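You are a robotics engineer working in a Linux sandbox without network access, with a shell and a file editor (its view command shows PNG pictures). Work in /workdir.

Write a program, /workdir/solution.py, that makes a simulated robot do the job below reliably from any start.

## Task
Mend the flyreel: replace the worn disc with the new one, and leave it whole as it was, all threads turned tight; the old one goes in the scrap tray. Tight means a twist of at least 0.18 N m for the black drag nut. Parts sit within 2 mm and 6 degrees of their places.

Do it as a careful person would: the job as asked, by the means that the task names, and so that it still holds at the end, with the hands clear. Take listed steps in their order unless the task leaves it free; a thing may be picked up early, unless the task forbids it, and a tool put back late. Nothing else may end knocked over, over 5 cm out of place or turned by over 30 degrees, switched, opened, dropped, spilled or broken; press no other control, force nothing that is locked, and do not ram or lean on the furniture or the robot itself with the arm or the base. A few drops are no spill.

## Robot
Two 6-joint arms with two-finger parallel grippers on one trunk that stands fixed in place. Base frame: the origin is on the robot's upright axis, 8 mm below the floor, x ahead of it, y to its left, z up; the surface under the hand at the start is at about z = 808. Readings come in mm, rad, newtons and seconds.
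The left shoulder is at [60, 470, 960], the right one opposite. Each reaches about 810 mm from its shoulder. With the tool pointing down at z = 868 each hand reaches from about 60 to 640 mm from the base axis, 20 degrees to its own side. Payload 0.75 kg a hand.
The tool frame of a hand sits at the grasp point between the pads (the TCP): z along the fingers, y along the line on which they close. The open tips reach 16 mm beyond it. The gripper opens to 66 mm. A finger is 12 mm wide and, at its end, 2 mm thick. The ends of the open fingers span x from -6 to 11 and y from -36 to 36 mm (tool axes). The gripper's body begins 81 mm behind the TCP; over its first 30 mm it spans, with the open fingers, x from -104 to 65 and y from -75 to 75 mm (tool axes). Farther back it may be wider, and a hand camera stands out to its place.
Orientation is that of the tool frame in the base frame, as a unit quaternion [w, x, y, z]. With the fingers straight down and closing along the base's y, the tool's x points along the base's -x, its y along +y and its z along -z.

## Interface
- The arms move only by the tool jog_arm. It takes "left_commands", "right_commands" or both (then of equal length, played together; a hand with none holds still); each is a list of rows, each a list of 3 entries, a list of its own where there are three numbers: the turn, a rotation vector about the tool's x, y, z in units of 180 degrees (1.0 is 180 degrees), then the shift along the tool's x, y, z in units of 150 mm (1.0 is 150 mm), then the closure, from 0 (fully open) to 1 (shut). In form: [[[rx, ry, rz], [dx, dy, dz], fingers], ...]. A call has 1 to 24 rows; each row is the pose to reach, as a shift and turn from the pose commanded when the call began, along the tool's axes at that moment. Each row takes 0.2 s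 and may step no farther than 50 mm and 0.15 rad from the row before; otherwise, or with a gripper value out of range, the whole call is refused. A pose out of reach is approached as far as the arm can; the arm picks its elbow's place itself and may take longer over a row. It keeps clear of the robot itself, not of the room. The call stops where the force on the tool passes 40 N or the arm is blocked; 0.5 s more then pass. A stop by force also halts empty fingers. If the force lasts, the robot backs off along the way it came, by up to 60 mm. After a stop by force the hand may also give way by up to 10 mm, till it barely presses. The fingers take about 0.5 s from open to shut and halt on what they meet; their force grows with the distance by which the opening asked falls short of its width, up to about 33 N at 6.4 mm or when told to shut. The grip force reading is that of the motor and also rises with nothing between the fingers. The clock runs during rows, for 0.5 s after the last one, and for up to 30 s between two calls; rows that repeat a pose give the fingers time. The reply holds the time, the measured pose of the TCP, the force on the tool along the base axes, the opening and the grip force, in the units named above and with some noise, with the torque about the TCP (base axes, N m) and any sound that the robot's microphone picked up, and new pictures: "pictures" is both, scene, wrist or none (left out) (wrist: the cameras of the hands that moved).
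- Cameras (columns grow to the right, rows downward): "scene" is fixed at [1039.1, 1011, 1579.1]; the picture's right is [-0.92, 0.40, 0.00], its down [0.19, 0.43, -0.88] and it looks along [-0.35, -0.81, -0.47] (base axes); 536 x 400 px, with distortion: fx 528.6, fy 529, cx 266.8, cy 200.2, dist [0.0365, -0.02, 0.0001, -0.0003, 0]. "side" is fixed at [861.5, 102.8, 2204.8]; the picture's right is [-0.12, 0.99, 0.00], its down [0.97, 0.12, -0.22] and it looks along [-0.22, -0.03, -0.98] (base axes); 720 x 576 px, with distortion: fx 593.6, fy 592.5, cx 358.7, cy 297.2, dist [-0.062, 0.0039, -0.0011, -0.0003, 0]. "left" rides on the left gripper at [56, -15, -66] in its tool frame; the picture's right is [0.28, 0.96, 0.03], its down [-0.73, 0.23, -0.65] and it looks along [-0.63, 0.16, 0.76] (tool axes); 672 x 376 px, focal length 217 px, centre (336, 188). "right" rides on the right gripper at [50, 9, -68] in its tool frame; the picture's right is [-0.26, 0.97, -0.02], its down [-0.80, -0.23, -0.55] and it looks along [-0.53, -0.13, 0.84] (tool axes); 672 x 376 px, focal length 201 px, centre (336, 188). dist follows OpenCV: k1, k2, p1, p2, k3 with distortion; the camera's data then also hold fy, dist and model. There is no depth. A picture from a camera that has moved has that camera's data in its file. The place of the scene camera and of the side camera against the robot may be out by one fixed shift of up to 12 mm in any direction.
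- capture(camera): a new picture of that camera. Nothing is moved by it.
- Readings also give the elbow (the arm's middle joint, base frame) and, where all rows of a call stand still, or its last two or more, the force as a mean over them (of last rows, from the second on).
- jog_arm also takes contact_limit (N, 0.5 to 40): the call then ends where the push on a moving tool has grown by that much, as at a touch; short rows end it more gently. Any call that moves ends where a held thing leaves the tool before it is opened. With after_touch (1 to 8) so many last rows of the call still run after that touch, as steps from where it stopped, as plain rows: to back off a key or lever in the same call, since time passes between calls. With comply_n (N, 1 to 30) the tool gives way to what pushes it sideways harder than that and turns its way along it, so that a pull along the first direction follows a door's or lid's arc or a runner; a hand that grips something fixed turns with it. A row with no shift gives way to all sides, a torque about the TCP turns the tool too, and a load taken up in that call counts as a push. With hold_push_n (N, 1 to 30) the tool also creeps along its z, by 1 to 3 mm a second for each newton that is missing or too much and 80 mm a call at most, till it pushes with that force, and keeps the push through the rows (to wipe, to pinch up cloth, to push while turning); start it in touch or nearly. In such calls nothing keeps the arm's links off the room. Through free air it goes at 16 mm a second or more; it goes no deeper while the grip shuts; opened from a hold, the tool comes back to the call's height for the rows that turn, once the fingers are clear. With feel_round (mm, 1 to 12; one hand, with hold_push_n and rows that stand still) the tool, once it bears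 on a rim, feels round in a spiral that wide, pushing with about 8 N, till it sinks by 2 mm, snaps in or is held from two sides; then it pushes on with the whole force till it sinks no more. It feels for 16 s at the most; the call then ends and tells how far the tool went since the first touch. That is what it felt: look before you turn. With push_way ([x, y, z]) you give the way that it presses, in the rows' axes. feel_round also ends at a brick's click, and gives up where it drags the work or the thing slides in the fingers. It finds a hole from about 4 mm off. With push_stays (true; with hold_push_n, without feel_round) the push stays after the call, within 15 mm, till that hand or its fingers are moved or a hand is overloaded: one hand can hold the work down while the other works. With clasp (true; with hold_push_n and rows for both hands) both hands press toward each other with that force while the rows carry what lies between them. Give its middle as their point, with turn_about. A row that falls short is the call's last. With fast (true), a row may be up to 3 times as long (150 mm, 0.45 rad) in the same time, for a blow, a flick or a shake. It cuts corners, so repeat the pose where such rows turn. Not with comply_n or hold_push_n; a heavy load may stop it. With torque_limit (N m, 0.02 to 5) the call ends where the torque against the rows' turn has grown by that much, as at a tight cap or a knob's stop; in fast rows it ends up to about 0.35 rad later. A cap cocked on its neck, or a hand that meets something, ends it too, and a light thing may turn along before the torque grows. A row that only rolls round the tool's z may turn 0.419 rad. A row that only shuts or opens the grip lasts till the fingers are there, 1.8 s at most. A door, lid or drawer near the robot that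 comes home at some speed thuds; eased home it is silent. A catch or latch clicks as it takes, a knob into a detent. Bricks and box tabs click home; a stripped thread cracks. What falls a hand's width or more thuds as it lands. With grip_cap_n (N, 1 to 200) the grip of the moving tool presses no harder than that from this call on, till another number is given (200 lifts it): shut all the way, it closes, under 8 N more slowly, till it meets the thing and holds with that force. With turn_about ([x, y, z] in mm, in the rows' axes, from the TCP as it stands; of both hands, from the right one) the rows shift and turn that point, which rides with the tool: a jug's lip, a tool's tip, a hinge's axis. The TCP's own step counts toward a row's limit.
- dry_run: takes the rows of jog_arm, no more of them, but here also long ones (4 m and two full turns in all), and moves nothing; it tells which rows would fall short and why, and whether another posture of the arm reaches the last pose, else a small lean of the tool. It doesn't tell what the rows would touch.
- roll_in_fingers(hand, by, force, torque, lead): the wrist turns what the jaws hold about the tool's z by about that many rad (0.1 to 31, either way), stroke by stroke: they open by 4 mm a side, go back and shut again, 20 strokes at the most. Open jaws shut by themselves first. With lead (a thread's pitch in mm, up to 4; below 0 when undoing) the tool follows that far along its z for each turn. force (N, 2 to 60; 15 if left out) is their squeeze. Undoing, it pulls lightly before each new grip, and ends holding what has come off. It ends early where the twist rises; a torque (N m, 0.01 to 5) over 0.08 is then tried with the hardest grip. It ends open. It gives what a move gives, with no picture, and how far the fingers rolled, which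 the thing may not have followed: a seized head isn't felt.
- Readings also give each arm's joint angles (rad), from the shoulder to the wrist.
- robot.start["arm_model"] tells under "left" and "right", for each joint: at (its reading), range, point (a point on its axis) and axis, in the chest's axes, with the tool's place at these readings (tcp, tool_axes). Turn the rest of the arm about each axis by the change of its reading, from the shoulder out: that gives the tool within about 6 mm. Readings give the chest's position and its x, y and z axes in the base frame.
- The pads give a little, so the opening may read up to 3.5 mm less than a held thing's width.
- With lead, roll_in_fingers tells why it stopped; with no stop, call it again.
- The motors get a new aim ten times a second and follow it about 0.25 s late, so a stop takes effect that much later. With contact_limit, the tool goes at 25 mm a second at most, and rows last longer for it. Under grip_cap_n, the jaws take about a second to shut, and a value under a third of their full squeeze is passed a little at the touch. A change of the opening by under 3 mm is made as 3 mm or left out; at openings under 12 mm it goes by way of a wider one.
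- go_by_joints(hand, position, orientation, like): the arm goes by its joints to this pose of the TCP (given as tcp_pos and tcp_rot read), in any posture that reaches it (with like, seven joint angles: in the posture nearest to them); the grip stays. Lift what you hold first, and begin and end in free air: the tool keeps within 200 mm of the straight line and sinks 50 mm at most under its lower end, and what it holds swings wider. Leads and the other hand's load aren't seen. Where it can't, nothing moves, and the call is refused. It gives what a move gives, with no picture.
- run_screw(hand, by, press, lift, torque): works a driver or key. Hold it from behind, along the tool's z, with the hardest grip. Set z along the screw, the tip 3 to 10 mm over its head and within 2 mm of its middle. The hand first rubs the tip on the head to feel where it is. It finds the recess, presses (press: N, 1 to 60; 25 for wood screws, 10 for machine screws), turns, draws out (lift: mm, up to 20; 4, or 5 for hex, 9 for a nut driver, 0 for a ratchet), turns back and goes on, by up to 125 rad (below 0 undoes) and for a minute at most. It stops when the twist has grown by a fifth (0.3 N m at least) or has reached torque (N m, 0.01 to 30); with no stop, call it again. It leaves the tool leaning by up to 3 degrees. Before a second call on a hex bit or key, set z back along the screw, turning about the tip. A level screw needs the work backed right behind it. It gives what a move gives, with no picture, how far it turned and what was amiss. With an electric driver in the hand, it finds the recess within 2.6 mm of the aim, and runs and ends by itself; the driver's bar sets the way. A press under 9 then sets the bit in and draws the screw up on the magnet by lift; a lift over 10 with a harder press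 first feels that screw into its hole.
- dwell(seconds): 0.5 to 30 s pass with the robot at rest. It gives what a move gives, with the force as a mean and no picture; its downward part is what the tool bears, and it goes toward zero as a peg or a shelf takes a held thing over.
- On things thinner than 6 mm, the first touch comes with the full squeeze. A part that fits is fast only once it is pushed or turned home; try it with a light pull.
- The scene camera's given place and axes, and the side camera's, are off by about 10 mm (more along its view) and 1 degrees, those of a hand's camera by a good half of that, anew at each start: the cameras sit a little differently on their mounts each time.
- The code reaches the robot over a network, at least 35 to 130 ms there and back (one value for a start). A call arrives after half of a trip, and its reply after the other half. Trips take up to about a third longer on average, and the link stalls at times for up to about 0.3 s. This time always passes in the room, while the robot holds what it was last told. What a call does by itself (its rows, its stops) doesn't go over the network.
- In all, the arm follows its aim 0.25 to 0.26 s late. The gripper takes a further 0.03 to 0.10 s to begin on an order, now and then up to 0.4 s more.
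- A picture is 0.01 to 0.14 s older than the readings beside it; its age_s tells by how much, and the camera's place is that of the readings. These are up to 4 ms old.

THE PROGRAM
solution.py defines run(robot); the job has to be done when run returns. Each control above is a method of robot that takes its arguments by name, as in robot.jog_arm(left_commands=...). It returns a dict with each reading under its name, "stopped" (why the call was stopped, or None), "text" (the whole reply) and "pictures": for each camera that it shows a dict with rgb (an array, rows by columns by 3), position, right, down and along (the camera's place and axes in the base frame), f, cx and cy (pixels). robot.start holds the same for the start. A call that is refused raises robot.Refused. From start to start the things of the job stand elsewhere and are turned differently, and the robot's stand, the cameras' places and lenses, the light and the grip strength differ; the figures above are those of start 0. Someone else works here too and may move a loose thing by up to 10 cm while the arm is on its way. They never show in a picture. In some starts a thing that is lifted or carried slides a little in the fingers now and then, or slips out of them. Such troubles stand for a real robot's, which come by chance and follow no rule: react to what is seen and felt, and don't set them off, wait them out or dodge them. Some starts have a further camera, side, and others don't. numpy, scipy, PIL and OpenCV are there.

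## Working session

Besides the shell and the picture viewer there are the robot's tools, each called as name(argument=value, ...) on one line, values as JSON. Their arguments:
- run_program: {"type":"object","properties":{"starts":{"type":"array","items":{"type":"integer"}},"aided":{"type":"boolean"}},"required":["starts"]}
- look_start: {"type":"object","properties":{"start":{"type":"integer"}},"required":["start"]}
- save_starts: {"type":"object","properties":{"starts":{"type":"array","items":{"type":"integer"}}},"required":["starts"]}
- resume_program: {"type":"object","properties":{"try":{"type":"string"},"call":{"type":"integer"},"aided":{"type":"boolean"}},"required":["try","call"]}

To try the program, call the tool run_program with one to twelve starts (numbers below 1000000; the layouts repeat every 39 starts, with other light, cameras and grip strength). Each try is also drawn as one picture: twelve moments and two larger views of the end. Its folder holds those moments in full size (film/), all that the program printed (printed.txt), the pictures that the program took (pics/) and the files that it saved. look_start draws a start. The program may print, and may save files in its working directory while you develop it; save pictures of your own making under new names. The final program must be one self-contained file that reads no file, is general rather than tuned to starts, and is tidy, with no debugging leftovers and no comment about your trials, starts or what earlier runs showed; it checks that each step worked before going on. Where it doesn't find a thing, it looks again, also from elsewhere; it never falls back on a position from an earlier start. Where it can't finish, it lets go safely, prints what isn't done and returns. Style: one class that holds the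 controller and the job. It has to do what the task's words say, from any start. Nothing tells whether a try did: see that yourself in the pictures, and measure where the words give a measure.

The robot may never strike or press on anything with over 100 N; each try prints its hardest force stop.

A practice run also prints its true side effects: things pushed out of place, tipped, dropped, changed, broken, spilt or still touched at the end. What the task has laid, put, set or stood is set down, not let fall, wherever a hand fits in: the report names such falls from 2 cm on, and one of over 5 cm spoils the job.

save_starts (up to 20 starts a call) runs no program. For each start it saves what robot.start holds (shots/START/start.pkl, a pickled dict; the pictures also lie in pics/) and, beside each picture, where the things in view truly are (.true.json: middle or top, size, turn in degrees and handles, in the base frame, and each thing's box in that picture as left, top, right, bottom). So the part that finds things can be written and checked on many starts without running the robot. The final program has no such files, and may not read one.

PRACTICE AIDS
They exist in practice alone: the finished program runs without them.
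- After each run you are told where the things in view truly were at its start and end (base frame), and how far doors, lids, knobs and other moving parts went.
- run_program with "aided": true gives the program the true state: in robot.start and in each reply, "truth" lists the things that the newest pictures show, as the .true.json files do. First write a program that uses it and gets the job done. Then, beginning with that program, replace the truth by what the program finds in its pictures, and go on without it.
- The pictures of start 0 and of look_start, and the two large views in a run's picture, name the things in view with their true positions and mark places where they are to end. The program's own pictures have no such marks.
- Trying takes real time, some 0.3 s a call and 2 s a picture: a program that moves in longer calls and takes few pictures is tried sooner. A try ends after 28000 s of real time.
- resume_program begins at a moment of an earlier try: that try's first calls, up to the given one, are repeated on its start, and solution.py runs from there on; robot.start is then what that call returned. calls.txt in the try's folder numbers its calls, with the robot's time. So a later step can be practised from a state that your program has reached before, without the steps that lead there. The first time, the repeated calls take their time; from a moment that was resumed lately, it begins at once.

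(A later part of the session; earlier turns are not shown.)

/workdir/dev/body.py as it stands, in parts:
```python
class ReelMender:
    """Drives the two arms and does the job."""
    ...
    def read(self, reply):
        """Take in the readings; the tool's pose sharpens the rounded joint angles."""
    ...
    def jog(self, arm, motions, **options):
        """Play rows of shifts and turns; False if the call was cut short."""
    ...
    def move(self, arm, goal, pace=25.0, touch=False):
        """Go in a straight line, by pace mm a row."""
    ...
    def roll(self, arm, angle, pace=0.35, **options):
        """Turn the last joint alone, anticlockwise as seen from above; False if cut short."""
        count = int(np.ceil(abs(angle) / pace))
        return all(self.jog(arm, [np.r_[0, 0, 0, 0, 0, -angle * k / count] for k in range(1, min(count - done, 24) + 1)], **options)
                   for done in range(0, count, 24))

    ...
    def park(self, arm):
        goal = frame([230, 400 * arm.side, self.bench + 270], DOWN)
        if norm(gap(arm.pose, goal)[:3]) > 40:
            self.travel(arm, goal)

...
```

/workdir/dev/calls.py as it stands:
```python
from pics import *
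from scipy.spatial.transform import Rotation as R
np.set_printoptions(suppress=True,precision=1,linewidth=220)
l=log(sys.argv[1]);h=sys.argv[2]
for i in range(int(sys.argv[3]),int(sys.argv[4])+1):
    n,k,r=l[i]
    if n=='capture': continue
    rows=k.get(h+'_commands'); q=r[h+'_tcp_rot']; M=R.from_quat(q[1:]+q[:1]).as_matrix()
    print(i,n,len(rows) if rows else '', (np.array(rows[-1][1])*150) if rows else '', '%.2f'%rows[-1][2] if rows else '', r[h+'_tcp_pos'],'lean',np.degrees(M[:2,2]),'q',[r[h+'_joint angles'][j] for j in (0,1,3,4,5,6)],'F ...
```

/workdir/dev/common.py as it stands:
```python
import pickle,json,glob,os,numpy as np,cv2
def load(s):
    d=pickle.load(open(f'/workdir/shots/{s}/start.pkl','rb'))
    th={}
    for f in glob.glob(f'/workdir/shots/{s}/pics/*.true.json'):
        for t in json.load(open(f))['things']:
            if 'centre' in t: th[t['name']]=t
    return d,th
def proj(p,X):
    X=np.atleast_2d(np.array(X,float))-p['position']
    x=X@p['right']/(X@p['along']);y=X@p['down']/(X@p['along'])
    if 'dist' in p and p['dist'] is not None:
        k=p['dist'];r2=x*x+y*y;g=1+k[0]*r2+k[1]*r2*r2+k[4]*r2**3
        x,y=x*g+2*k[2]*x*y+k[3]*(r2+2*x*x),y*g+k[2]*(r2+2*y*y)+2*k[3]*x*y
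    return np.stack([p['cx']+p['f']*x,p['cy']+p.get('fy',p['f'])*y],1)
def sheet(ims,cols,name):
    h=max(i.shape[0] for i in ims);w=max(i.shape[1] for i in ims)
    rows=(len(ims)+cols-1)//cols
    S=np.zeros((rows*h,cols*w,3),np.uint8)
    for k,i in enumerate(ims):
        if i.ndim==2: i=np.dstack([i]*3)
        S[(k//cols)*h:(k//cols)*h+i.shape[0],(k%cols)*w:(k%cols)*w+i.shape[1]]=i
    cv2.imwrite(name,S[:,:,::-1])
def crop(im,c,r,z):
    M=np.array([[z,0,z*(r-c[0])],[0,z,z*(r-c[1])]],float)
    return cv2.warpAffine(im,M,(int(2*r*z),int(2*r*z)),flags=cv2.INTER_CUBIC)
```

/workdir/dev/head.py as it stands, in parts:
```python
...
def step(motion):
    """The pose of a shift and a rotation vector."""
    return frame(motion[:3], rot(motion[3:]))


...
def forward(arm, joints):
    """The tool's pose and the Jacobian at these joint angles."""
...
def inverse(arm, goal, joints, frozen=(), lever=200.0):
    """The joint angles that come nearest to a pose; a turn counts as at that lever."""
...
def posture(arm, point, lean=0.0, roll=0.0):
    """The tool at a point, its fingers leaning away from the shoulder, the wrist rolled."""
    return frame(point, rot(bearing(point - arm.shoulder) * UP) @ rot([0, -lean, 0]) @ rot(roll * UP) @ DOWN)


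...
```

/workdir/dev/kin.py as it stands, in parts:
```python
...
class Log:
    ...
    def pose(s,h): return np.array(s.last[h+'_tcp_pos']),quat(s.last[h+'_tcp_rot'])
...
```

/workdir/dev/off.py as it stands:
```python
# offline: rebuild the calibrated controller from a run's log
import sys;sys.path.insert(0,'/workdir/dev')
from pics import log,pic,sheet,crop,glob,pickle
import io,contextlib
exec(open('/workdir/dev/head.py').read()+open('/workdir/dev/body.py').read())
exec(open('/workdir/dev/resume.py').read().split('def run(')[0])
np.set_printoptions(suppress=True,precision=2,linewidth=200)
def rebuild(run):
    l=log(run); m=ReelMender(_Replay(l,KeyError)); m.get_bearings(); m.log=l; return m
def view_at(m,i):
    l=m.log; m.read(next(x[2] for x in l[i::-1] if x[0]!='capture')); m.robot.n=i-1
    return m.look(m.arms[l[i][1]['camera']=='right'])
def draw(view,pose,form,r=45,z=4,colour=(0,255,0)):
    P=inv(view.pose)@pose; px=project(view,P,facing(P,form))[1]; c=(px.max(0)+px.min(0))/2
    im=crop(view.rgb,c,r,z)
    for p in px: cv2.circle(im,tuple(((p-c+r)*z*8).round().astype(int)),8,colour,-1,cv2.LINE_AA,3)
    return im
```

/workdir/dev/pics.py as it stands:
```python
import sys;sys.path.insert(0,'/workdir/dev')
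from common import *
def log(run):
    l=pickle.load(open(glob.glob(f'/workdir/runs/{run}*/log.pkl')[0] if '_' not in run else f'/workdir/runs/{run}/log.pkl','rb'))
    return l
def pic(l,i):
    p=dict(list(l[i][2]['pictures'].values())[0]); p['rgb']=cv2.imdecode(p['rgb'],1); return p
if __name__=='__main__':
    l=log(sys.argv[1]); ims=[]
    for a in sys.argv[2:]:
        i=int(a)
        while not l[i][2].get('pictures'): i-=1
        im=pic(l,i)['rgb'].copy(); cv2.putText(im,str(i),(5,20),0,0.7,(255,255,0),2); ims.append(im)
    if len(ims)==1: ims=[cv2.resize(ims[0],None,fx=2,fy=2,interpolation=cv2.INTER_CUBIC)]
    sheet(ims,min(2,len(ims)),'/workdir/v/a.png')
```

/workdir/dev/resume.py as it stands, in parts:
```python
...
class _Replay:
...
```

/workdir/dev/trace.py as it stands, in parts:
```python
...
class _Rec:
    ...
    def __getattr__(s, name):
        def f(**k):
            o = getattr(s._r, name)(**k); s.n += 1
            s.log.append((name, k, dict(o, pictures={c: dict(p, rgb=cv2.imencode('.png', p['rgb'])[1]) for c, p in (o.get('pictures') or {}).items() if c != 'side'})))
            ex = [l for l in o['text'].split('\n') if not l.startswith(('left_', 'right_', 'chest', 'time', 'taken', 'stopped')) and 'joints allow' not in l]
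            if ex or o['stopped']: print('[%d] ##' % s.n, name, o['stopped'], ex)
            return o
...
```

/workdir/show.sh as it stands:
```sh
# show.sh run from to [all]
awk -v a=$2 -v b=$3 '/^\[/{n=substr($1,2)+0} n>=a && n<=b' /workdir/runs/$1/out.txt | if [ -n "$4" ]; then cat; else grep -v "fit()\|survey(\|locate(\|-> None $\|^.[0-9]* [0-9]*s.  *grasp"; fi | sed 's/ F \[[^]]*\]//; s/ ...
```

```bash
cd /workdir; cat > dev/sum.py <<'E'
import sys,re,glob
for d in sorted(glob.glob('/workdir/runs/%s*'%sys.argv[1])):
    L=open(d+'/out.txt').read().split('\n');T='\n'.join(L)
    f=lambda p:re.findall(p,T)
    print('==',d.split('/')[-1],*f(r'calibrate\(left\) -> None scale (\S+)')[-1:],'real',*f(r'real (\d+)'),'| nut',' '.join('%.1f'%float(x) for x in f(r'grip_nut\(\S+\) -> (\S+)')[:22]),'|',' '.join('%s:%s%s'%(a[0],p.split()[0 if 'disc' in p else -1],l[1:].replace('.00','')) for a,p,l in f(r'grasp\((\w+), ([\w ]+), (\S+)\) ->')[:10]))
    seen={}
    for i,x in enumerate(L):
        if '!!!' in x or '##' in x or x.startswith(('Given','The d','While','Traceback')) or 'look_around' in x:
            n=re.match(r'\[(\d+)',x); k=re.sub(r'InterruptedError|; the commanded.*?one|\[[^]]*\]|[\d.]+ N(?! m)','',x); k=re.sub(r' +',' ',k)[:110]
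            seen.setdefault(k,[]).append(n[1] if n else '')
    for k,v in list(seen.items())[:8]: print('  ',k,'@',','.join(v[:4]),'x%d'%len(v) if len(v)>4 else '')
E
python dev/sum.py 030
```

```text
== 030_start10 1.036 real 661 | nut 48.5 49.5 50.2 50.9 52.1 52.4 53.4 52.3 51.5 50.6 49.8 48.9 47.9 | l:spool l:worn r:new.28 l:spool l:nut
   The drag nut is tight: 0.26 N m. @  
== 030_start11 1.033 real 650 | nut 48.1 49.0 49.8 50.5 51.5 52.3 53.0 52.0 50.9 50.2 49.9 49.0 48.1 | r:spool.10 l:worn.18 r:new.06 r:spool.09 r:nut.01
   The drag nut is tight: 0.28 N m. @  
== 030_start12 0.986 real 682 | nut 47.8 48.7 49.5 50.6 51.1 52.2 52.2 52.0 51.6 50.9 49.9 49.1 48.2 | r:spool l:worn.32 r:new r:spool r:nut
    look_around(right, ) @ 341 
   The drag nut is tight: 0.27 N m. @  
== 030_start13 1.025 real 795 | nut 48.2 49.0 50.0 51.0 51.6 52.5 53.4 54.2 53.3 52.5 51.5 50.5 49.8 49.0 47.9 47.3 | r:spool r:worn l:worn.10 r:new r:spool r:nut
    look_around(right, ) @ 378 
   The drag nut is tight: 0.28 N m. @  
== 030_start14 0.973 real 1373 | nut 47.8 48.5 49.4 50.4 50.9 51.5 52.1 53.1 53.6 54.1 | r:spool.11 l:worn.15 r:new.08 r:spool.11 r:spool.06 r:nut.03 r:nut.03 r:nut.03 r:nut.03 r:nut.03
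    look_around(right, ) @ 477 
    grip_nut(2.85) !!! ('the drag nut was not seen on the spindle') @ 484 
    thread_on(right) !!! ('the drag nut does not go onto the spindle') @ 599,719,858,996 x5
   Given up: the same step went wrong again and againot done: put the drag nut back and tighten it @  
== 030_start2 1.031 real 714 | nut 48.8 49.6 50.6 51.2 52.3 53.2 52.0 51.5 50.6 49.8 48.7 47.6 | l:spool.07 l:worn r:new.21 l:new l:spool.08 l:nut
    look_around(left, ) @ 243 
   The drag nut is tight: 0.27 N m. @  
== 030_start4 1.026 real 717 | nut 50.1 50.9 51.6 52.5 53.2 53.8 54.5 53.6 52.6 51.7 51.2 49.9 49.6 48.5 47.7 | r:spool.01 l:worn.04 r:new r:spool.01 r:nut
    look_around(right, ) @ 341 
   The drag nut is tight: 0.28 N m. @  
== 030_start5 1.018 real 663 | nut 49.5 50.1 51.2 51.7 52.5 53.5 54.0 53.0 52.2 51.2 50.4 49.6 48.7 48.2 | r:spool l:worn.22 r:new r:spool r:nut
   The drag nut is tight: 0.30 N m. @  
== 030_start6 1.002 real 734 | nut 49.4 50.3 51.1 52.0 52.7 53.6 54.1 53.2 52.1 51.4 50.5 49.8 48.9 48.1 | r:spool r:worn l:worn r:new r:spool r:nut
    look_around(left, ) @ 278 
   The drag nut is tight: 0.29 N m. @  
== 030_start7 1.037 real 910 | nut 48.0 48.9 49.9 50.9 51.4 52.3 52.8 | l:spool l:worn r:new.09 r:new.09 l:spool l:nut
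    ## jog_arm stopped in row 6 (right hand): the force on the tool passed its limit at (the readings are from af @ 313,343,353 
    ## jog_arm None  @ 314,317,318,319 x311
    ## jog_arm stopped in row 7 (right hand): the force on the tool passed its limit at (the readings are from af @ 315,334 
    ## jog_arm stopped in row 3 (right hand): the force on the tool passed its limit at (the readings are from af @ 323 
    ## jog_arm stopped in row 8 (right hand): the force on the tool passed its limit at (the readings are from af @ 324,325,335,344 x6
    ## jog_arm stopped in row 5 (right hand): the force on the tool passed its limit at (the readings are from af @ 333 
    ## jog_arm stopped in row 7 (right hand): the held thing left the tool  @ 354 
    lower(right, ) !!! ('the new disc slipped out of the fingers') @ 354 
== 030_start8 1.042 real 743 | nut 47.8 48.6 49.5 50.3 51.2 52.4 52.8 53.9 52.7 51.8 51.1 50.1 49.4 48.4 | r:spool r:worn.32 r:new r:spool r:spool r:nut
    look_around(right, ) @ 370 
   The drag nut is tight: 0.28 N m. @  
== 030_start9 1.053 real 463 | nut 48.5 49.0 50.2 51.2 52.1 | l:spool l:worn r:new.14 l:spool
    grasp(right, new disc, 0.14) !!! ('the new disc is no longer under the hand') @ 243 
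    draw_off(left) !!! Refused('row 1 steps farther than a row can; nothing moved') @ 324 
    empty_hand() !!! Refused('row 1 steps farther than a row can; nothing moved') @ 325,326 
   Given up: row 1 steps farther than a row can; nothing movedot done: put the spool back; turn the spool as it w @  
```

```bash
cd /workdir; sh show.sh 030_start9 300 330 all; python dev/calls.py 030_start9 left 316 324 | cut -c1-200; python dev/pics.py 030_start9 311 317
```

```text
[301] fit() -> share 0.94 seen 0.76 [267.2 141.9 794. ] tilt 0.3 
[307] fit() -> share 0.92 seen 0.55 [267.6 142.1 794.1] tilt 0.2 
[307] grasp(left, spool, 0.00) -> None w 30.7 in hand [ 1.1 0.4 47.8]
[307 378s] thread_on(left)
[310] fit() -> share 0.85 seen 0.55 [377.1 42.9 869.7] tilt 0.8 
[310] check_hold(left) -> . [ 0.9 -0.1 47.3] [-0.3 -0.1]
[315] lower(left, [380.3 40.9 892.2]) -> 2.77 at [384.6 35.8 895. ] w 30.7
[318] lower(left, [379.8 40.7 879.2]) -> 14.23 at [386.5 33.5 893.5] w 30.7
[321] lower(left, [379.8 40.7 867.2]) -> 24.88 at [388.3 30.6 892.1] w 30.7
[324] lower(left, [379.8 40.7 856.7]) -> 34.80 at [388.6 29.6 891.5] w 30.7
[324] draw_off(left) !!! Refused('row 1 steps farther than a row can; nothing moved')
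 TRUE new 378,38,811 y-157 t0; spool 384,29,868 y5 t13; nut 271,40,802 y-164 t0; worn 385,205,805 y-162 t0; frame 385,38,828 y-177 t0; tray 384,206,804 y-86 t0
Trouble: row 1 steps farther than a row can; nothing moved
[325 406s] empty_hand()
[325] free_spot(spool, ..) -> [282. -74. 793.9] 
[325] empty_hand() !!! Refused('row 1 steps farther than a row can; nothing moved')
 TRUE new 378,38,811 y-157 t0; spool 384,29,868 y5 t13; nut 271,40,802 y-164 t0; worn 385,205,805 y-162 t0; frame 385,38,828 y-177 t0; tray 384,206,804 y-86 t0
Given up: row 1 steps farther than a row can; nothing moved. Not done: put the spool back; turn the spool as it was; put the drag nut back and tighten it
[326 406s] empty_hand()
[326] free_spot(spool, ..) -> [282. -74. 793.9] 
[326] empty_hand() !!! Refused('row 1 steps farther than a row can; nothing moved')
 TRUE new 378,38,811 y-157 t0; spool 384,29,868 y5 t13; nut 271,40,802 y-164 t0; worn 385,205,805 y-162 t0; frame 385,38,828 y-177 t0; tray 384,206,804 y-86 t0
The hands are not clear: row 1 steps farther than a row can; nothing moved
real 463.2726809978485 cpu 13.688855175
316 jog_arm 4 [ 0.2 -0.2  6.9] 1.00 [383.5, 31.7, 893.1] lean [ 0.5 -3.8] q [0.923, 0.7, 1.068, 0.035, 1.316, 0.01] F [0.4, 0.4, 11.6] Tz 0.02 w 30.7
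317 jog_arm 5 [0.8 0.1 3. ] 1.00 [383.6, 31.6, 893.0] lean [ 0.6 -4. ] q [0.923, 0.698, 1.07, 0.035, 1.312, 0.012] F [4.1, -4.8, 15.2] Tz -0.04 w 30.7
318 jog_arm 5 [-0.8  0.1  3. ] 1.00 [384.0, 31.2, 892.7] lean [ 0.7 -4.3] q [0.922, 0.696, 1.075, 0.035, 1.304, 0.012] F [1.1, -0.7, 17.8] Tz 0.0 w 30.7
319 jog_arm 6 [0.1 0.3 6. ] 1.00 [385.0, 29.6, 891.7] lean [ 1.2 -4.6] q [0.923, 0.696, 1.08, 0.033, 1.288, 0.012] F [3.4, -3.8, 20.1] Tz -0.01 w 30.7
320 jog_arm 7 [ 0.  -0.2  3. ] 1.00 [385.5, 29.0, 891.6] lean [ 1.3 -5.1] q [0.923, 0.695, 1.084, 0.035, 1.279, 0.014] F [0.9, -0.8, 22.2] Tz -0.09 w 30.7
321 jog_arm 8 [0.8 0.1 3. ] 1.00 [385.8, 28.5, 891.4] lean [ 1.5 -5.1] q [0.923, 0.696, 1.08, 0.037, 1.278, 0.014] F [-6.1, 10.2, 21.3] Tz -0.03 w 30.7
322 jog_arm 8 [-0.8  0.4  4.5] 1.00 [385.9, 27.8, 890.8] lean [ 1.6 -5.4] q [0.923, 0.695, 1.086, 0.035, 1.271, 0.009] F [1.3, -1.4, 27.9] Tz -0.05 w 30.7
323 jog_arm 9 [0.  0.2 3. ] 1.00 [386.3, 27.4, 890.7] lean [ 1.8 -5.7] q [0.923, 0.693, 1.091, 0.037, 1.262, 0.009] F [0.5, 0.1, 33.7] Tz -0.07 w 30.7
324 jog_arm 9 [0.  0.2 3. ] 1.00 [386.2, 27.3, 890.8] lean [ 2.  -5.8] q [0.923, 0.689, 1.098, 0.035, 1.255, 0.009] F [-8.2, 11.4, 29.6] Tz -0.06 w 30.7
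```

View /workdir/v/a.png

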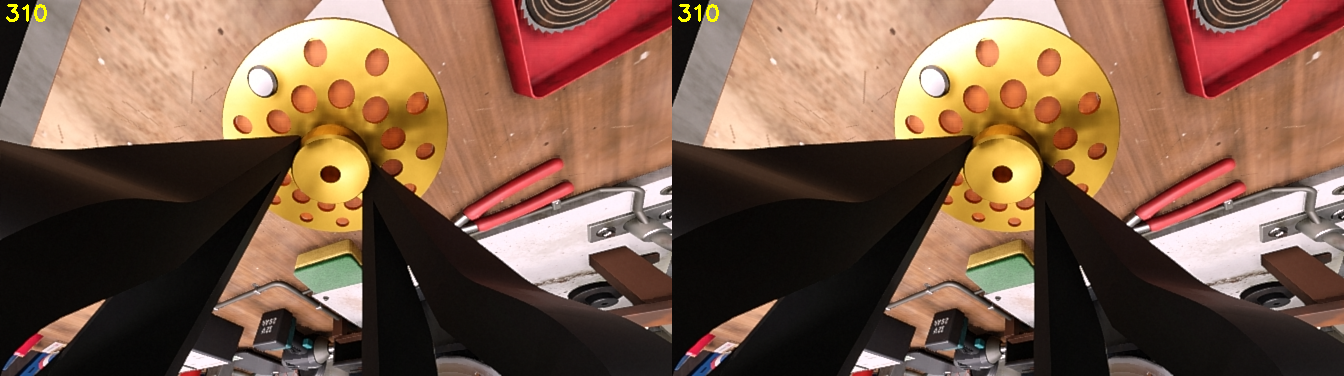

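```bash
cd /workdir; sh show.sh 030_start9 268 298 all | cut -c1-150; grep calibrate runs/030_start9/out.txt; python dev/calls.py 030_start9 left 308 315 | cut -c1-200; grep -h -B1 "sight_reel" runs/030_start9/out.txt | awk 'NR<8'
```

```text
[274] lower(right, [379.8 40.8 860.7]) -> -7.52 at [378.7 39.8 853.2] w 20.5
[275] lower(right, [377.8 39.4 853.2]) -> -3.10 at [377.7 39. 850.1] w 20.5
[276] lower(right, [377.8 39.4 841.2]) -> -1.08 at [378.2 39.8 840.1] w 20.5
[279] lower(right, [377.8 39.4 825.4]) -> 1.39 at [378.7 40.1 826.8] w 20.5
 TRUE new 377,39,811 y-157 t0; spool 265,140,817 y-1 t0; nut 271,40,802 y-164 t0; worn 385,205,805 y-162 t0; frame 385,39,828 y-177 t0; tray 384,206,8
[281] carry(new disc, reel) -> None 
[282 348s] locate(right, new disc)
[288] fit() -> share 0.75 seen 1.00 [379.2 41.3 806.3] tilt 1.3 
[288 354s] carry(spool, reel)
[292] fit() -> share 0.81 seen 1.00 [379.6 41.5 800.6] tilt 0.2 
[292] sight_reel(.) -> None [0.3 0.4 0.7] tcp 893.4 tilt 0.2
[292 364s] locate(left, spool)
[296] fit() -> share 0.98 seen 1.00 [266.9 141.7 794.2] tilt 0.1 
[296 368s] grasp(left, spool, 0.00)
[32] calibrate(right) -> None scale 1.052 spool [378.5  41.9 809.7] [-0.  0. -0.  0. -0. -0.] [14.  8.] [-0.  -0.2 -0.6  1.3 -0.8 -3.9] [15.5  6.3]
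[50] calibrate(left) -> None scale 1.053 spool [379.3  41.2 809.4] [ 0.3  0.1 -0.3 -1.9  0.5 -0.9] [15.5  8.9] [-0.1 -0.2 -0.5  1.4 -0.8 -4.2] [15.5  6.3]
308 jog_arm 11 [ -3.8  -3.1 -89. ] 1.00 [264.7, 139.2, 922.2] lean [-0.8 -1.4] q [1.004, 0.182, 1.81, 0.028, 1.14, 0.021] F [1.5, -1.3, -7.7] Tz -0.02 w 30.7
309 jog_arm 7 [-144.7   38.2   20.3] 1.00 [375.4, 39.4, 916.2] lean [-1.7 -0.9] q [0.925, 0.691, 1.004, 0.035, 1.452, 0.012] F [-9.6, 12.9, -3.5] Tz 0.01 w 30.7
311 jog_arm 1 [0.9 1.1 6.1] 1.00 [376.7, 39.6, 912.7] lean [-1.6 -1.1] q [0.923, 0.693, 1.012, 0.035, 1.438, 0.012] F [2.4, -3.7, 2.4] Tz -0.04 w 30.7
312 jog_arm 1 [-1.1 -0.  -0. ] 1.00 [377.1, 38.7, 911.5] lean [-1.6 -1.1] q [0.923, 0.698, 1.007, 0.035, 1.438, 0.014] F [-10.1, 13.2, -4.3] Tz -0.06 w 30.7
313 jog_arm 5 [-0.5  1.1 22. ] 1.00 [380.8, 35.6, 894.4] lean [-0.8 -2.2] q [0.922, 0.712, 1.042, 0.035, 1.368, 0.016] F [2.0, -3.1, 8.0] Tz -0.01 w 30.7
314 jog_arm 2 [ -2.   -3.8 -13.4] 1.00 [381.2, 34.4, 894.7] lean [-0.5 -2.7] q [0.922, 0.707, 1.049, 0.037, 1.354, 0.012] F [10.2, -11.7, 2.7] Tz 0.0 w 30.7
315 jog_arm 3 [ 2.8  1.6 19.5] 1.00 [382.1, 33.4, 894.2] lean [-0.1 -3.1] q [0.922, 0.703, 1.058, 0.037, 1.34, 0.009] F [6.6, -8.1, 13.7] Tz -0.01 w 30.7
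[62]     fit() -> share 0.96 seen 1.00 [379.2  40.7 809.2] tilt 0.1 
[62]    sight_reel(.) -> None [-0.1 -0.4 -0.2] tcp 904.6 tilt 0.1
--
[74]      fit() -> share 0.85 seen 0.71 [379.3  41.3 809.5] tilt 0.5 
[74]     sight_reel(.) -> None [0.1 0.2 0.1] tcp 870.8 tilt 0.5
--
[86]      fit() -> share 0.92 seen 0.75 [378.8  41.  809.6] tilt 0.5 
```

```bash
cd /workdir; sh show.sh 030_start7 280 316 all | cut -c1-170; grep -m1 "## jog_arm None" runs/030_start7/out.txt | cut -c1-400; grep -v "##" runs/030_start7/out.txt | grep "!!!\|Given\|TRUE" | cut -c1-170 | tail -n +4
```

```text
[280] fit() -> share 0.73 seen 0.98 [392.2 23.6 800. ] tilt 0.2 
[280] sight_reel(.) -> None [0.7 0.8 0.1] tcp 885.5 tilt 0.2
[280 346s] locate(right, new disc)
[286] fit() -> share 0.56 seen 1.00 [ 291.1 -142.7 802.7] tilt 0.9 
[286 352s] grasp(right, new disc, 0.09)
[290] fit() -> share 0.87 seen 0.89 [ 294.2 -141.3 795.4] tilt 0.9 
[297] fit() -> share 0.80 seen 0.46 [ 293.9 -140.2 795.3] tilt 0.6 
[297] grasp(right, new disc, 0.09) -> None w 19.8 in hand [-0.1 0.1 21.5]
[297 362s] thread_on(right)
[300] fit() -> share 0.38 seen 0.54 [393.4 9.7 858.3] tilt 2.2 
[300] fit() -> share 0.87 seen 0.54 [393.8 9.9 860.7] tilt 17.0 
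[300] check_hold(right) -> . [-0.4 0.1 24.3] [14.3 -2.1]
[305] lower(right, [391.5 23.6 867.7]) -> 17.39 at [393. 23.2 885.1] w 20.1
[305] draw_off(right) -> None at [393. 23.2 885.1] w 20.1
[306] fit() -> share 0.17 seen 0.55 [393.2 23. 858.3] tilt 15.9 
[306] fit() -> share 0.84 seen 0.56 [390.4 17.7 863.9] tilt 10.3 
[306] check_hold(right) -> . [ 6.4 0.1 21. ] [ 8.7 -0.7]
[313] ## jog_arm stopped in row 6 (right hand): the force on the tool passed its limit at 42 N (the readings are from after the stop); the commanded pose is now the measu
[314] ## jog_arm None ['stops so far: 1, the hardest at 42 N']
[315] ## jog_arm stopped in row 7 (right hand): the force on the tool passed its limit at 40 N (the readings are from after the stop); the commanded pose is now the measu
[315] lower(right, [395.4 28.4 864.6]) -> 24.76 at [396.7 27.5 889.3] w 20.1
[315] draw_off(right) -> None at [396.7 27.5 889.3] w 20.1
[316] fit() -> share 0.78 seen 0.58 [393. 21.6 870.4] tilt 11.6 
[316] check_hold(right) -> . [ 8.3 -0. 18.4] [7.5 0.3]
[314] ## jog_arm None ['stops so far: 1, the hardest at 42 N']
      TRUE new 299,-143,802 y-64 t0; spool 292,123,818 y-6 t0; nut 289,20,803 y54 t0; worn 421,183,806 y-167 t0; tray 418,183,805 y-95 t0; frame 404,21,829 y177 t0
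[354]   lower(right, [395.6  30.6 864.2]) !!! InterruptedError('the new disc slipped out of the fingers')
      TRUE new 390,11,867 y-66 t13; spool 292,123,818 y-6 t0; nut 289,20,803 y54 t0; worn 421,183,806 y-167 t0; frame 411,35,847 y169 t25; tray 418,183,805 y-95 t0
      TRUE new 385,-1,854 y-62 t19; spool 292,123,818 y-6 t0; nut 289,20,803 y54 t0; worn 421,183,806 y-167 t0; frame 408,29,841 y171 t15; tray 418,183,805 y-95 t0
      TRUE new 368,-61,807 y-55 t9; spool 292,123,818 y-6 t0; nut 289,20,803 y54 t0; worn 421,183,806 y-167 t0; frame 401,20,834 y175 t5; tray 418,183,805 y-95 t0
      TRUE new 395,20,812 y-49 t0; spool 292,123,818 y-6 t0; nut 289,20,803 y54 t0; worn 421,183,806 y-167 t0; frame 402,20,829 y178 t0; tray 418,183,805 y-95 t0
      TRUE new 395,22,812 y-50 t0; spool 395,23,833 y-3 t0; nut 289,20,803 y54 t0; worn 421,183,806 y-167 t0; frame 402,22,829 y176 t0; tray 418,183,805 y-95 t0
      TRUE new 395,22,812 y-50 t0; spool 395,23,833 y-3 t0; nut 289,20,803 y54 t0; worn 421,183,806 y-167 t0; frame 402,22,829 y176 t0; tray 418,183,805 y-95 t0
      TRUE new 396,20,812 y-49 t0; spool 396,21,833 y-1 t0; nut 396,20,864 y67 t0; worn 421,183,806 y-167 t0; frame 404,20,829 y177 t0; tray 418,183,805 y-95 t0
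[623]  grip_nut(2.85) !!! InterruptedError('the drag nut was not seen on the spindle')
      TRUE new 396,20,812 y-49 t0; spool 396,20,833 y-2 t0; nut 491,-103,803 y-24 t180; worn 421,183,806 y-167 t0; frame 404,20,829 y177 t0; tray 418,183,805 y-95 t0
      TRUE new 396,20,812 y-49 t0; spool 396,20,833 y-2 t0; nut 491,-103,803 y-24 t180; worn 421,183,806 y-167 t0; frame 404,20,829 y177 t0; tray 418,183,805 y-95 t0
[635]  grasp(left, drag nut, 0.00) !!! InterruptedError('the drag nut is no longer under the hand')
      TRUE new 396,20,812 y-49 t0; spool 396,20,833 y-2 t0; nut 491,-103,803 y-24 t180; worn 421,183,806 y-167 t0; frame 404,20,829 y177 t0; tray 418,183,805 y-95 t0
      TRUE new 396,20,812 y-49 t0; spool 396,20,833 y-2 t0; nut 491,-103,803 y-24 t180; worn 421,183,806 y-167 t0; frame 404,20,829 y177 t0; tray 418,183,805 y-95 t0
[653]  grasp(left, drag nut, 0.00) !!! InterruptedError('the drag nut is no longer under the hand')
      TRUE new 396,20,812 y-49 t0; spool 396,20,833 y-2 t0; nut 491,-103,803 y-24 t180; worn 421,183,806 y-167 t0; frame 404,20,829 y177 t0; tray 418,183,805 y-95 t0
      TRUE new 396,20,812 y-49 t0; spool 396,20,833 y-2 t0; nut 491,-103,803 y-24 t180; worn 421,183,806 y-167 t0; frame 404,20,829 y177 t0; tray 418,183,805 y-95 t0
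[672]  grasp(left, drag nut, 0.00) !!! InterruptedError('the drag nut is no longer under the hand')
      TRUE new 396,20,812 y-49 t0; spool 396,20,833 y-2 t0; nut 491,-103,803 y-24 t180; worn 421,183,806 y-167 t0; frame 404,20,829 y177 t0; tray 418,183,805 y-95 t0
      TRUE new 396,20,812 y-49 t0; spool 396,20,833 y-2 t0; nut 491,-103,803 y-24 t180; worn 421,183,806 y-167 t0; frame 404,20,829 y177 t0; tray 418,183,805 y-95 t0
[688]  grasp(left, drag nut, 0.00) !!! InterruptedError('the drag nut is no longer under the hand')
      TRUE new 396,20,812 y-49 t0; spool 396,20,833 y-2 t0; nut 491,-103,803 y-24 t180; worn 421,183,806 y-167 t0; frame 404,20,829 y177 t0; tray 418,183,805 y-95 t0
      TRUE new 396,20,812 y-49 t0; spool 396,20,833 y-2 t0; nut 491,-103,803 y-24 t180; worn 421,183,806 y-167 t0; frame 404,20,829 y177 t0; tray 418,183,805 y-95 t0
[704]  grasp(left, drag nut, 0.00) !!! InterruptedError('the drag nut is no longer under the hand')
      TRUE new 396,20,812 y-49 t0; spool 396,20,833 y-2 t0; nut 491,-103,803 y-24 t180; worn 421,183,806 y-167 t0; frame 404,20,829 y177 t0; tray 418,183,805 y-95 t0
      TRUE new 396,20,812 y-49 t0; spool 396,20,833 y-2 t0; nut 491,-103,803 y-24 t180; worn 421,183,806 y-167 t0; frame 404,20,829 y177 t0; tray 418,183,805 y-95 t0
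Given up: the same step went wrong again and again. Not done: put the drag nut back and tighten it
      TRUE new 396,20,812 y-49 t0; spool 396,20,833 y-2 t0; nut 491,-103,803 y-24 t180; worn 421,183,806 y-167 t0; frame 404,20,829 y177 t0; tray 418,183,805 y-95 t0
```

```bash
cd /workdir; sed -i "s/and 'joints allow' not in l\]/and 'joints allow' not in l and 'stops so far' not in l]/" dev/trace.py; sh show.sh 030_start7 580 623 all | grep -v "##\|TRUE" | cut -c1-170; python dev/calls.py 030_start7 left 592 614 | cut -c1-170; sh show.sh 030_start14 440 484 | cut -c1-170
```

```text
[582] fit() -> share 0.93 seen 1.00 [391.4 22. 856. ] tilt 0.0 
[582 693s] tighten()
[585] fit() -> share 0.92 seen 0.99 [391.8 21.9 809.9] tilt 0.4 
[585] sight_reel(.) -> None [ 0.2 -0.9 0.6] tcp 904.3 tilt 0.4
[585] gauge_nut(.) -> 52.94 
[603] fit() -> share 0.86 seen 0.84 [391.8 21.8 809.8] tilt 0.4 
[603] sight_reel(.) -> None [ 0.3 -1. 0.5] tcp 884.4 tilt 0.4
[603] gauge_nut(.) -> 52.81 
[612] grip_nut(2.85) -> 52.81 at [391.2 22.8 875.6] w 26.4 lean [-0. 0.1]
[613] pull_tight() -> 0.00 
[617] fit() -> share 0.92 seen 0.86 [391.7 21.4 809.6] tilt 0.4 
[617] sight_reel(.) -> None [ 0.2 -1.5 0.4] tcp 886.2 tilt 0.4
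[617] gauge_nut(.) -> nan 
[617 730s] locate(left, drag nut)
[623] fit() -> share 0.64 seen 1.00 [384.2 27.5 855.1] tilt 0.0 
[623] grip_nut(2.85) !!! ('the drag nut was not seen on the spindle')
Trouble: the drag nut was not seen on the spindle
592 jog_arm 1 [-1.   0.7  6.3] 0.00 [393.9, 14.1, 907.9] lean [ 2.1 -2.2] q [0.941, 0.792, 0.846, -0.007, 1.45, -0.016] F [-7.7, 10.1, -3.3] Tz 0.0 w 66.0
593 jog_arm 1 [0. 0. 0.] 0.38 [394.6, 13.7, 907.9] lean [ 2.1 -2.4] q [0.941, 0.792, 0.846, -0.007, 1.447, -0.017] F [6.1, -9.3, 1.8] Tz 0.01 w 41.1
594 jog_arm 1 [-0.2  0.3 10.6] 0.38 [394.7, 13.0, 902.3] lean [ 1.7 -1.9] q [0.941, 0.81, 0.834, -0.005, 1.452, -0.024] F [-10.3, 14.2, -2.1] Tz 0.0 w 41.1
595 jog_arm 1 [ 4.4 -0.1  8.5] 0.38 [391.9, 15.1, 893.9] lean [ 0.9 -1.4] q [0.941, 0.813, 0.857, 0.0, 1.443, -0.024] F [3.5, -5.1, 2.6] Tz -0.03 w 41.1
596 jog_arm 1 [-5.9  1.5 -8.6] 0.38 [394.9, 13.1, 899.4] lean [ 1.6 -2. ] q [0.937, 0.812, 0.84, 0.0, 1.445, -0.026] F [-8.6, 11.2, -2.3] Tz 0.0 w 41.1
597 jog_arm 2 [ 6.7 -3.9 26.4] 0.38 [392.7, 15.7, 879.5] lean [ 1.5 -1.3] q [0.941, 0.817, 0.897, -0.007, 1.396, -0.023] F [-1.8, 2.5, 3.2] Tz 0.0 w 41.1
598 jog_arm 1 [-2.2  0.  -0. ] 0.38 [393.0, 14.2, 876.0] lean [ 1.4 -1.1] q [0.942, 0.829, 0.887, -0.009, 1.396, -0.021] F [-9.3, 14.0, -1.7] Tz 0.01 w 41.1
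599 jog_arm 1 [-5.2  2.6 -8.5] 0.38 [395.5, 11.1, 881.4] lean [ 1.9 -2.1] q [0.941, 0.829, 0.869, -0.005, 1.396, -0.024] F [-7.1, 11.1, -1.3] Tz -0.01 w 41.1
600 jog_arm 1 [ 1.9  0.8 -0. ] 0.38 [396.2, 11.6, 881.9] lean [ 1.8 -2. ] q [0.941, 0.829, 0.867, -0.005, 1.398, -0.023] F [0.2, -0.6, -0.1] Tz 0.0 w 41.1
601 jog_arm 1 [ 1.8 -0.9 -0. ] 0.38 [395.2, 13.2, 882.7] lean [ 1.5 -1.6] q [0.939, 0.829, 0.864, -0.003, 1.412, -0.023] F [-2.0, 3.3, -0.2] Tz 0.01 w 41.1
602 jog_arm 9 [0. 0. 0.] 0.38 [395.1, 12.8, 885.2] lean [ 1.3 -1.6] q [0.939, 0.831, 0.852, -0.002, 1.424, 2.838] F [-0.3, 1.0, 1.8] Tz -0.03 w 41.1
604 jog_arm 1 [-5.   2.4 10.9] 0.38 [391.8, 17.2, 871.0] lean [ 0.7 -0.6] q [0.939, 0.833, 0.895, -0.002, 1.396, 2.859] F [3.8, -6.5, 1.6] Tz 0.02 w 41.1
605 jog_arm 1 [  6.4  -1.8 -10.5] 0.38 [395.3, 14.0, 878.6] lean [ 1.5 -1.3] q [0.939, 0.833, 0.873, -0.007, 1.403, 2.855] F [-6.4, 8.8, -2.4] Tz 0.07 w 41.1
606 jog_arm 1 [-0.3  1.5 -0. ] 0.38 [394.4, 12.9, 881.1] lean [ 1.3 -1.6] q [0.941, 0.831, 0.864, -0.002, 1.41, 2.848] F [-7.8, 10.5, -2.2] Tz 0.03 w 41.1
607 jog_arm 1 [-5.1  0.6  7.8] 0.38 [392.6, 15.9, 874.5] lean [ 0.9 -0.8] q [0.941, 0.833, 0.885, -0.003, 1.403, 2.848] F [4.9, -6.7, 2.5] Tz -0.02 w 41.1
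608 jog_arm 1 [ 5.4 -1.4 -7.9] 0.38 [394.4, 12.4, 881.0] lean [ 1.3 -1.6] q [0.941, 0.831, 0.864, -0.002, 1.408, 2.848] F [-7.3, 10.5, -1.9] Tz 0.01 w 41.1
609 jog_arm 1 [-5.8 -0.5  7.8] 0.38 [391.4, 17.3, 870.4] lean [ 0.6 -0.6] q [0.941, 0.833, 0.897, -0.003, 1.396, 2.848] F [8.4, -10.8, -0.2] Tz 0.01 w 41.1
610 jog_arm 1 [  4.2  -0.2 -12.7] 0.38 [393.0, 15.3, 875.9] lean [ 1. -1.] q [0.941, 0.833, 0.88, -0.003, 1.405, 2.85] F [-0.7, 1.4, -4.5] Tz 0.02 w 41.1
611 jog_arm 1 [0. 0. 0.] 1.00 [393.5, 14.7, 875.9] lean [ 1.1 -1.2] q [0.941, 0.829, 0.885, -0.003, 1.396, 2.85] F [12.8, -18.0, -1.1] Tz -0.04 w 26.4
612 jog_arm 1 [-0.3  0.4 -2.4] 1.00 [393.7, 14.7, 876.5] lean [ 1.4 -1.7] q [0.941, 0.822, 0.899, -0.003, 1.384, 2.85] F [12.8, -17.1, -0.1] Tz 0.01 w 26.4
613 jog_arm 17 [0. 0. 0.] 1.00 [392.3, 13.8, 878.7] lean [ 1.6 -2.1] q [0.941, 0.812, 0.909, 0.0, 1.374, -2.847] F [5.6, -8.3, -1.0] Tz -0.01 w 26.4
614 jog_arm 1 [ 0.6 -0.3  1.8] 1.00 [395.1, 12.8, 886.2] lean [ 1.8 -2.4] q [0.939, 0.812, 0.887, 0.0, 1.391, -2.855] F [-7.7, 10.4, -2.2] Tz 0.04 w 26.4
0.04 -0.03 -0.01 -0.01 -0.02 [452] sight_reel(.) -> None [ 0.4 -1.4 0.3] tcp 885.0 tilt 0.4
[452] gauge_nut(.) -> 53.56 
[457] grip_nut(2.85) -> 53.56 at [424.3 -10.6 890.3] w 24.6 lean [0.8 0.9]
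[458] pull_tight() -> 0.00 
[462] sight_reel(.) -> None [-0.2 -1.7 0. ] tcp 890.8 tilt 0.4
[462] gauge_nut(.) -> 54.08 
[466] grip_nut(2.85) -> 54.08 at [426.1 -9. 893.6] w 24.9 lean [0.9 1.2]
[467] pull_tight() -> 0.00 
[471] sight_reel(.) -> None [2.4 3. 0.6] tcp 895.2 tilt 0.1
[471] gauge_nut(.) -> nan 
[477 544s] look_around(right, [425. -11.2 869.2])
[484] scan(.., drag nut, 810.57) -> [ 447.8 -117. 810.2] 
[484] grip_nut(2.85) !!! ('the drag nut was not seen on the spindle')
 TRUE new 429,-9,827 y-160 t0; spool 429,-9,847 y47 t0; nut 450,-122,818 y42 t180; worn 398,116,821 y-101 t0; frame 428,-2,843 y-77 t0; tray 396,120,821 y-73 t0
Trouble: the drag nut was not seen on the spindle
```

```bash
cd /workdir; cat > dev/cmd.py <<'E'
# exact commanded joints from a log
from off import *
def track(run, name):
    l=log(run); m=ReelMender(_Replay(l,KeyError)); a=m.arms[name=='right']; C=a.pose.copy(); q=a.joints.copy(); out=[]
    for i,(n,k,r) in enumerate(l):
        if n!='jog_arm' or name+'_commands' not in k: continue
        rows=k[name+'_commands']; qs=[]
        for row in rows:
            P=C@step(np.r_[np.array(row[1])*150,np.array(row[0])*np.pi]); q=inverse(a,P,q); qs.append(q)
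        C=P; m.read(r)
        if r['stopped']: C=a.pose.copy(); q=a.joints.copy()
        out.append(Bag(i=i,aim=q.copy(),rows=np.array(qs),q=a.joints.copy(),t=r['time'],closure=rows[-1][2],stopped=r['stopped'],F=np.r_[r[name+'_ft_force'],r[name+'_ft_torque']],J=forward(a,a.joints)[1],text=r['text']))
    return out
E
mv dev/cmd.py dev/cmds.py; cat > /tmp/a.py <<'E'
import sys; sys.path.insert(0,'/workdir/dev')
from cmds import *
o=track('030_start14','right')
np.set_printoptions(precision=1)
p=o[0]
for x in o:
    if 395<x.i<472:
        tau=x.J.T@(x.F*[1e-3,1e-3,1e-3,1,1,1])
        print(x.i,len(x.rows),'c%.1f'%x.closure,'daim',(1e3*(x.aim-p.aim)[[1,2,4]]).round().astype(int),'dq',(1e3*(x.q-p.q)[[1,2,4]]).round().astype(int),'e',(1e3*(x.aim-x.q)[:5]).round().astype(int),'tau',tau[[1,2]])
    p=x
E
python /tmp/a.py
```

```text
Traceback (most recent call last):
  File "/tmp/a.py", line 3, in <module>
    o=track('030_start14','right')
  File "/workdir/dev/cmds.py", line 4, in track
    l=log(run); m=ReelMender(_Replay(l,KeyError)); a=m.arms[name=='right']; C=a.pose.copy(); q=a.joints.copy(); out=[]
                             ^^^^^^^
NameError: name '_Replay' is not defined
```

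```bash
cd /workdir; sed -i 's/^from off import \*/from off import *\nfrom off import _Replay/' dev/cmds.py; python /tmp/a.py
```

```text
397 1 c0.0 daim [-18 -11   2] dq [1 0 0] e [  0 -11   0   3  -6] tau [1.4 1. ]
398 1 c0.4 daim [0 0 0] dq [0 0 0] e [  0 -11   0   3  -6] tau [ 0.4 -1.6]
399 3 c0.4 daim [  28   93 -130] dq [  11   79 -128] e [ 0  5 14  3 -8] tau [-1.6 -1.3]
400 1 c0.4 daim [0 0 6] dq [ 1  3 -3] e [ 0  5 11  8  1] tau [-1.9 -1.6]
402 4 c0.4 daim [ 26  21 -51] dq [ 23  26 -48] e [ 5  8  7  2 -1] tau [-2.5 -2.2]
403 1 c0.4 daim [ 0  0 -3] dq [ 2  1 -2] e [ 6  5  5 -2 -2] tau [-1.1 -0.1]
404 1 c0.4 daim [  0 -20   6] dq [ 1 -8  1] e [ 0  4 -7  5  2] tau [1.5 4.1]
405 1 c0.4 daim [-17  11  -2] dq [-1  0  5] e [  3 -12   4   7  -5] tau [1.7 2.3]
406 1 c1.0 daim [0 0 0] dq [ 0  0 -3] e [  3 -12   4   6  -2] tau [-0.6 -2.7]
408 10 c1.0 daim [-110 -115  198] dq [ -97 -109  196] e [  2 -26  -2   1   1] tau [2.8 1.4]
409 5 c1.0 daim [ 454 -752  345] dq [ 440 -781  360] e [ -1 -12  27   2 -15] tau [2.9 3.9]
411 1 c1.0 daim [ 0  0 -5] dq [ 22 -42  15] e [  0 -35  69   7 -35] tau [2.  3.4]
412 1 c1.0 daim [ 0  0 10] dq [-14  41 -12] e [ -1 -21  28   1 -12] tau [2.1 2.9]
413 1 c1.0 daim [-1 -9  3] dq [  4 -11   4] e [  4 -26  29   0 -14] tau [ 0.1 -0.5]
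414 1 c1.0 daim [-1 -8  4] dq [  5 -43  28] e [  4 -31  64  -1 -38] tau [2.3 3.3]
415 1 c1.0 daim [  5  23 -10] dq [ -2  28 -18] e [  2 -24  59   2 -30] tau [-0.6  0.4]
416 3 c1.0 daim [-73 121 -97] dq [-46 122 -94] e [ -1 -51  57   2 -33] tau [-2.3 -5. ]
417 1 c1.0 daim [0 0 0] dq [-14  28 -19] e [  0 -37  30   0 -14] tau [2.7 1.9]
418 1 c1.0 daim [0 0 0] dq [  0 -14  14] e [  0 -38  43   2 -28] tau [4.4 4.7]
419 1 c1.0 daim [0 0 0] dq [ -1  14 -10] e [  0 -37  29   2 -18] tau [-2.3 -4.4]
420 1 c1.0 daim [0 0 0] dq [0 0 0] e [  2 -37  30  -2 -17] tau [-1.2 -3.7]
421 1 c1.0 daim [0 0 0] dq [0 0 0] e [  2 -37  30  -2 -17] tau [2.  0.6]
422 3 c1.0 daim [-12 -39  36] dq [ -4 -19  25] e [  4 -45   9  -3  -7] tau [4.6 1.3]
424 1 c1.0 daim [ -1 -24  22] dq [  0 -37  31] e [  2 -46  23  -4 -16] tau [3.8 2.3]
425 1 c1.0 daim [0 0 2] dq [-1  0  1] e [  2 -45  23  -2 -14] tau [ 1.6 -1.7]
426 4 c1.0 daim [ 41  66 -43] dq [ 15  30 -27] e [  0 -19  59   1 -30] tau [-7.4 -6.2]
427 1 c1.0 daim [0 0 0] dq [-1  2 -2] e [  1 -18  57  -1 -28] tau [-4.1 -2.5]
428 1 c1.0 daim [0 0 0] dq [-12  24 -17] e [  2  -6  32  -2 -11] tau [-6.9 -6.6]
429 1 c1.0 daim [ -5 -31  18] dq [ 18 -50  35] e [  1 -29  51   1 -29] tau [4.1 5.3]
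430 1 c0.4 daim [0 0 0] dq [ 4 -7  0] e [  1 -33  57   1 -29] tau [-2.2 -3. ]
432 4 c0.4 daim [-63 -25  62] dq [-41 -19  55] e [  0 -55  51   1 -22] tau [-0.4 -3.1]
433 2 c0.4 daim [-110  182 -154] dq [-120  197 -159] e [ -2 -45  36   0 -17] tau [-2.  -5.4]
434 1 c0.4 daim [ 18 -11   2] dq [-3  0 -2] e [  1 -24  25   2 -14] tau [2.8 3.7]
435 1 c0.0 daim [0 0 0] dq [ 0 -5  3] e [  1 -23  30   2 -17] tau [1.9 2.8]
437 1 c0.0 daim [ 52 -21  -8] dq [ 47 -26  -8] e [  4 -18  35   2 -17] tau [3.2 5.1]
439 1 c0.0 daim [0 0 0] dq [  6 -14  12] e [  4 -24  50   0 -29] tau [2.9 5.2]
440 1 c0.0 daim [0 0 0] dq [  0  12 -13] e [  2 -24  38   1 -16] tau [-0.9 -1.3]
441 1 c0.0 daim [0 0 0] dq [ 0  6 -1] e [  2 -24  32   1 -15] tau [-1.7 -3.1]
442 1 c0.0 daim [0 0 0] dq [ 0 -7  7] e [  2 -24  38   1 -22] tau [2.6 4.1]
443 1 c0.0 daim [0 0 0] dq [0 0 0] e [  2 -24  39   1 -22] tau [-0.8 -1.1]
444 1 c0.0 daim [0 0 0] dq [0 0 0] e [  2 -24  39   2 -22] tau [-0.4 -0.3]
445 1 c0.0 daim [-17  10   3] dq [0 8 0] e [ -1 -42  41   0 -19] tau [-1.5 -5. ]
446 1 c0.4 daim [0 0 0] dq [-4  9  0] e [ -1 -38  32   2 -18] tau [ 0.2 -2. ]
447 1 c0.4 daim [  1  17 -11] dq [-10  40 -28] e [ -1 -27   8   2  -1] tau [-1.4 -5.4]
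448 2 c0.4 daim [ 130 -204  132] dq [  96 -190  127] e [ 2  7 -6  2  4] tau [2.6 4.4]
449 2 c0.4 daim [24 34 -1] dq [ 47 -18  26] e [ -1 -16  46   4 -23] tau [-2.4 -1.8]
450 1 c0.4 daim [ -2 -23   1] dq [ 15 -47  18] e [  2 -32  69   4 -40] tau [2.1 3.8]
451 9 c0.4 daim [-2  3 -3] dq [  2  21 -19] e [  2 -36  52   1 -24] tau [-2.  -3.1]
453 1 c0.4 daim [-1 -9 13] dq [ 1 -7 12] e [  2 -38  49   2 -24] tau [1.5 1. ]
454 1 c0.4 daim [-1 -6  5] dq [ 1 -5  8] e [  2 -39  48   4 -26] tau [3.7 3. ]
455 1 c0.4 daim [-15   9  -1] dq [ 0 -9  5] e [ -1 -54  66   1 -33] tau [ 1.2 -0.4]
456 1 c1.0 daim [0 0 0] dq [-4  9 -7] e [  0 -50  57   0 -26] tau [-2.  -4.5]
457 1 c1.0 daim [-51  89 -65] dq [-55 108 -73] e [  3 -46  38  -1 -18] tau [-1.9 -5. ]
458 17 c1.0 daim [0 0 0] dq [ -3 -14  15] e [  2 -43  52   2 -33] tau [1.5 0.2]
459 1 c1.0 daim [3 3 0] dq [ -4  26 -19] e [  0 -36  29   2 -14] tau [-1.9 -5.1]
460 1 c0.4 daim [0 0 0] dq [-1  1 -1] e [  0 -35  28   2 -13] tau [-0.8 -3.3]
461 17 c0.4 daim [0 0 0] dq [ 0 -1  2] e [  0 -35  29   2 -15] tau [-2.1 -4.9]
463 1 c0.4 daim [ 0  0 -8] dq [ 0  1 -8] e [ -1 -35  28   0 -15] tau [-1.5 -3.6]
464 1 c0.4 daim [0 1 2] dq [ 0  0 -1] e [  0 -35  29   2 -12] tau [-0.9 -3.1]
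465 1 c1.0 daim [0 0 0] dq [  1 -11  10] e [  0 -36  40   5 -22] tau [3.  3.1]
466 1 c1.0 daim [ 38 -37  18] dq [ 21 -42  21] e [ -2 -19  44   6 -26] tau [2.6 4.6]
467 17 c1.0 daim [0 0 0] dq [ 1 -2 -4] e [  4 -20  46   2 -22] tau [-6.2 -5.9]
468 1 c1.0 daim [-19  -1   2] dq [-2  3 -2] e [  6 -37  42   0 -18] tau [-1.4 -3.4]
469 1 c0.4 daim [0 0 0] dq [ 1 -4  8] e [  3 -38  45   0 -26] tau [2.6 2.6]
470 17 c0.4 daim [0 0 0] dq [-1 -3 -1] e [  1 -38  49   2 -25] tau [-1.2 -2.4]
```

```bash
cd /workdir; cat > dev/x1.py <<'E'

def run(robot):
    out = _sys.stdout; _sys.stdout = open('out.txt', 'w', buffering=1); robot = _Rec(robot)
    try:
        m = ReelMender(robot); a = m.arms[1]; m.park(m.arms[0])
        def say(t):
            r = m.reply; J = forward(a, a.joints)[1]; tau = J.T @ np.r_[np.array(r['right_ft_force']) * 1e-3, r['right_ft_torque']]
            print(t, '%.1f' % r['time'], a.pose[:3, 3], (a.joints[[1, 2, 4]] * 1e3).round().astype(int), tau[[1, 2]])
        m.move(a, posture(a, np.array([425., -11, 900]))); say('at')
        for k in range(8): m.read(robot.dwell(seconds=0.5)); say('dwell')
        for k in range(8): m.jog(a, [np.zeros(6)]); say('zero')
        for k in range(4): m.jog(a, [np.zeros(6)] * 6); say('zero6')
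        for k in range(8): m.roll(a, 0.1); say('roll')
        for k in range(4): m.roll(a, 0.1, torque_limit=0.3); say('rollT')
        print(m.reply['text'])
    except Exception: _tb.print_exc(file=_sys.stdout)
    finally: _pickle.dump(robot.log, open('log.pkl', 'wb'))
E
cat dev/head.py dev/body.py dev/trace.py dev/x1.py > solution.py
```

```text
(no output)
```

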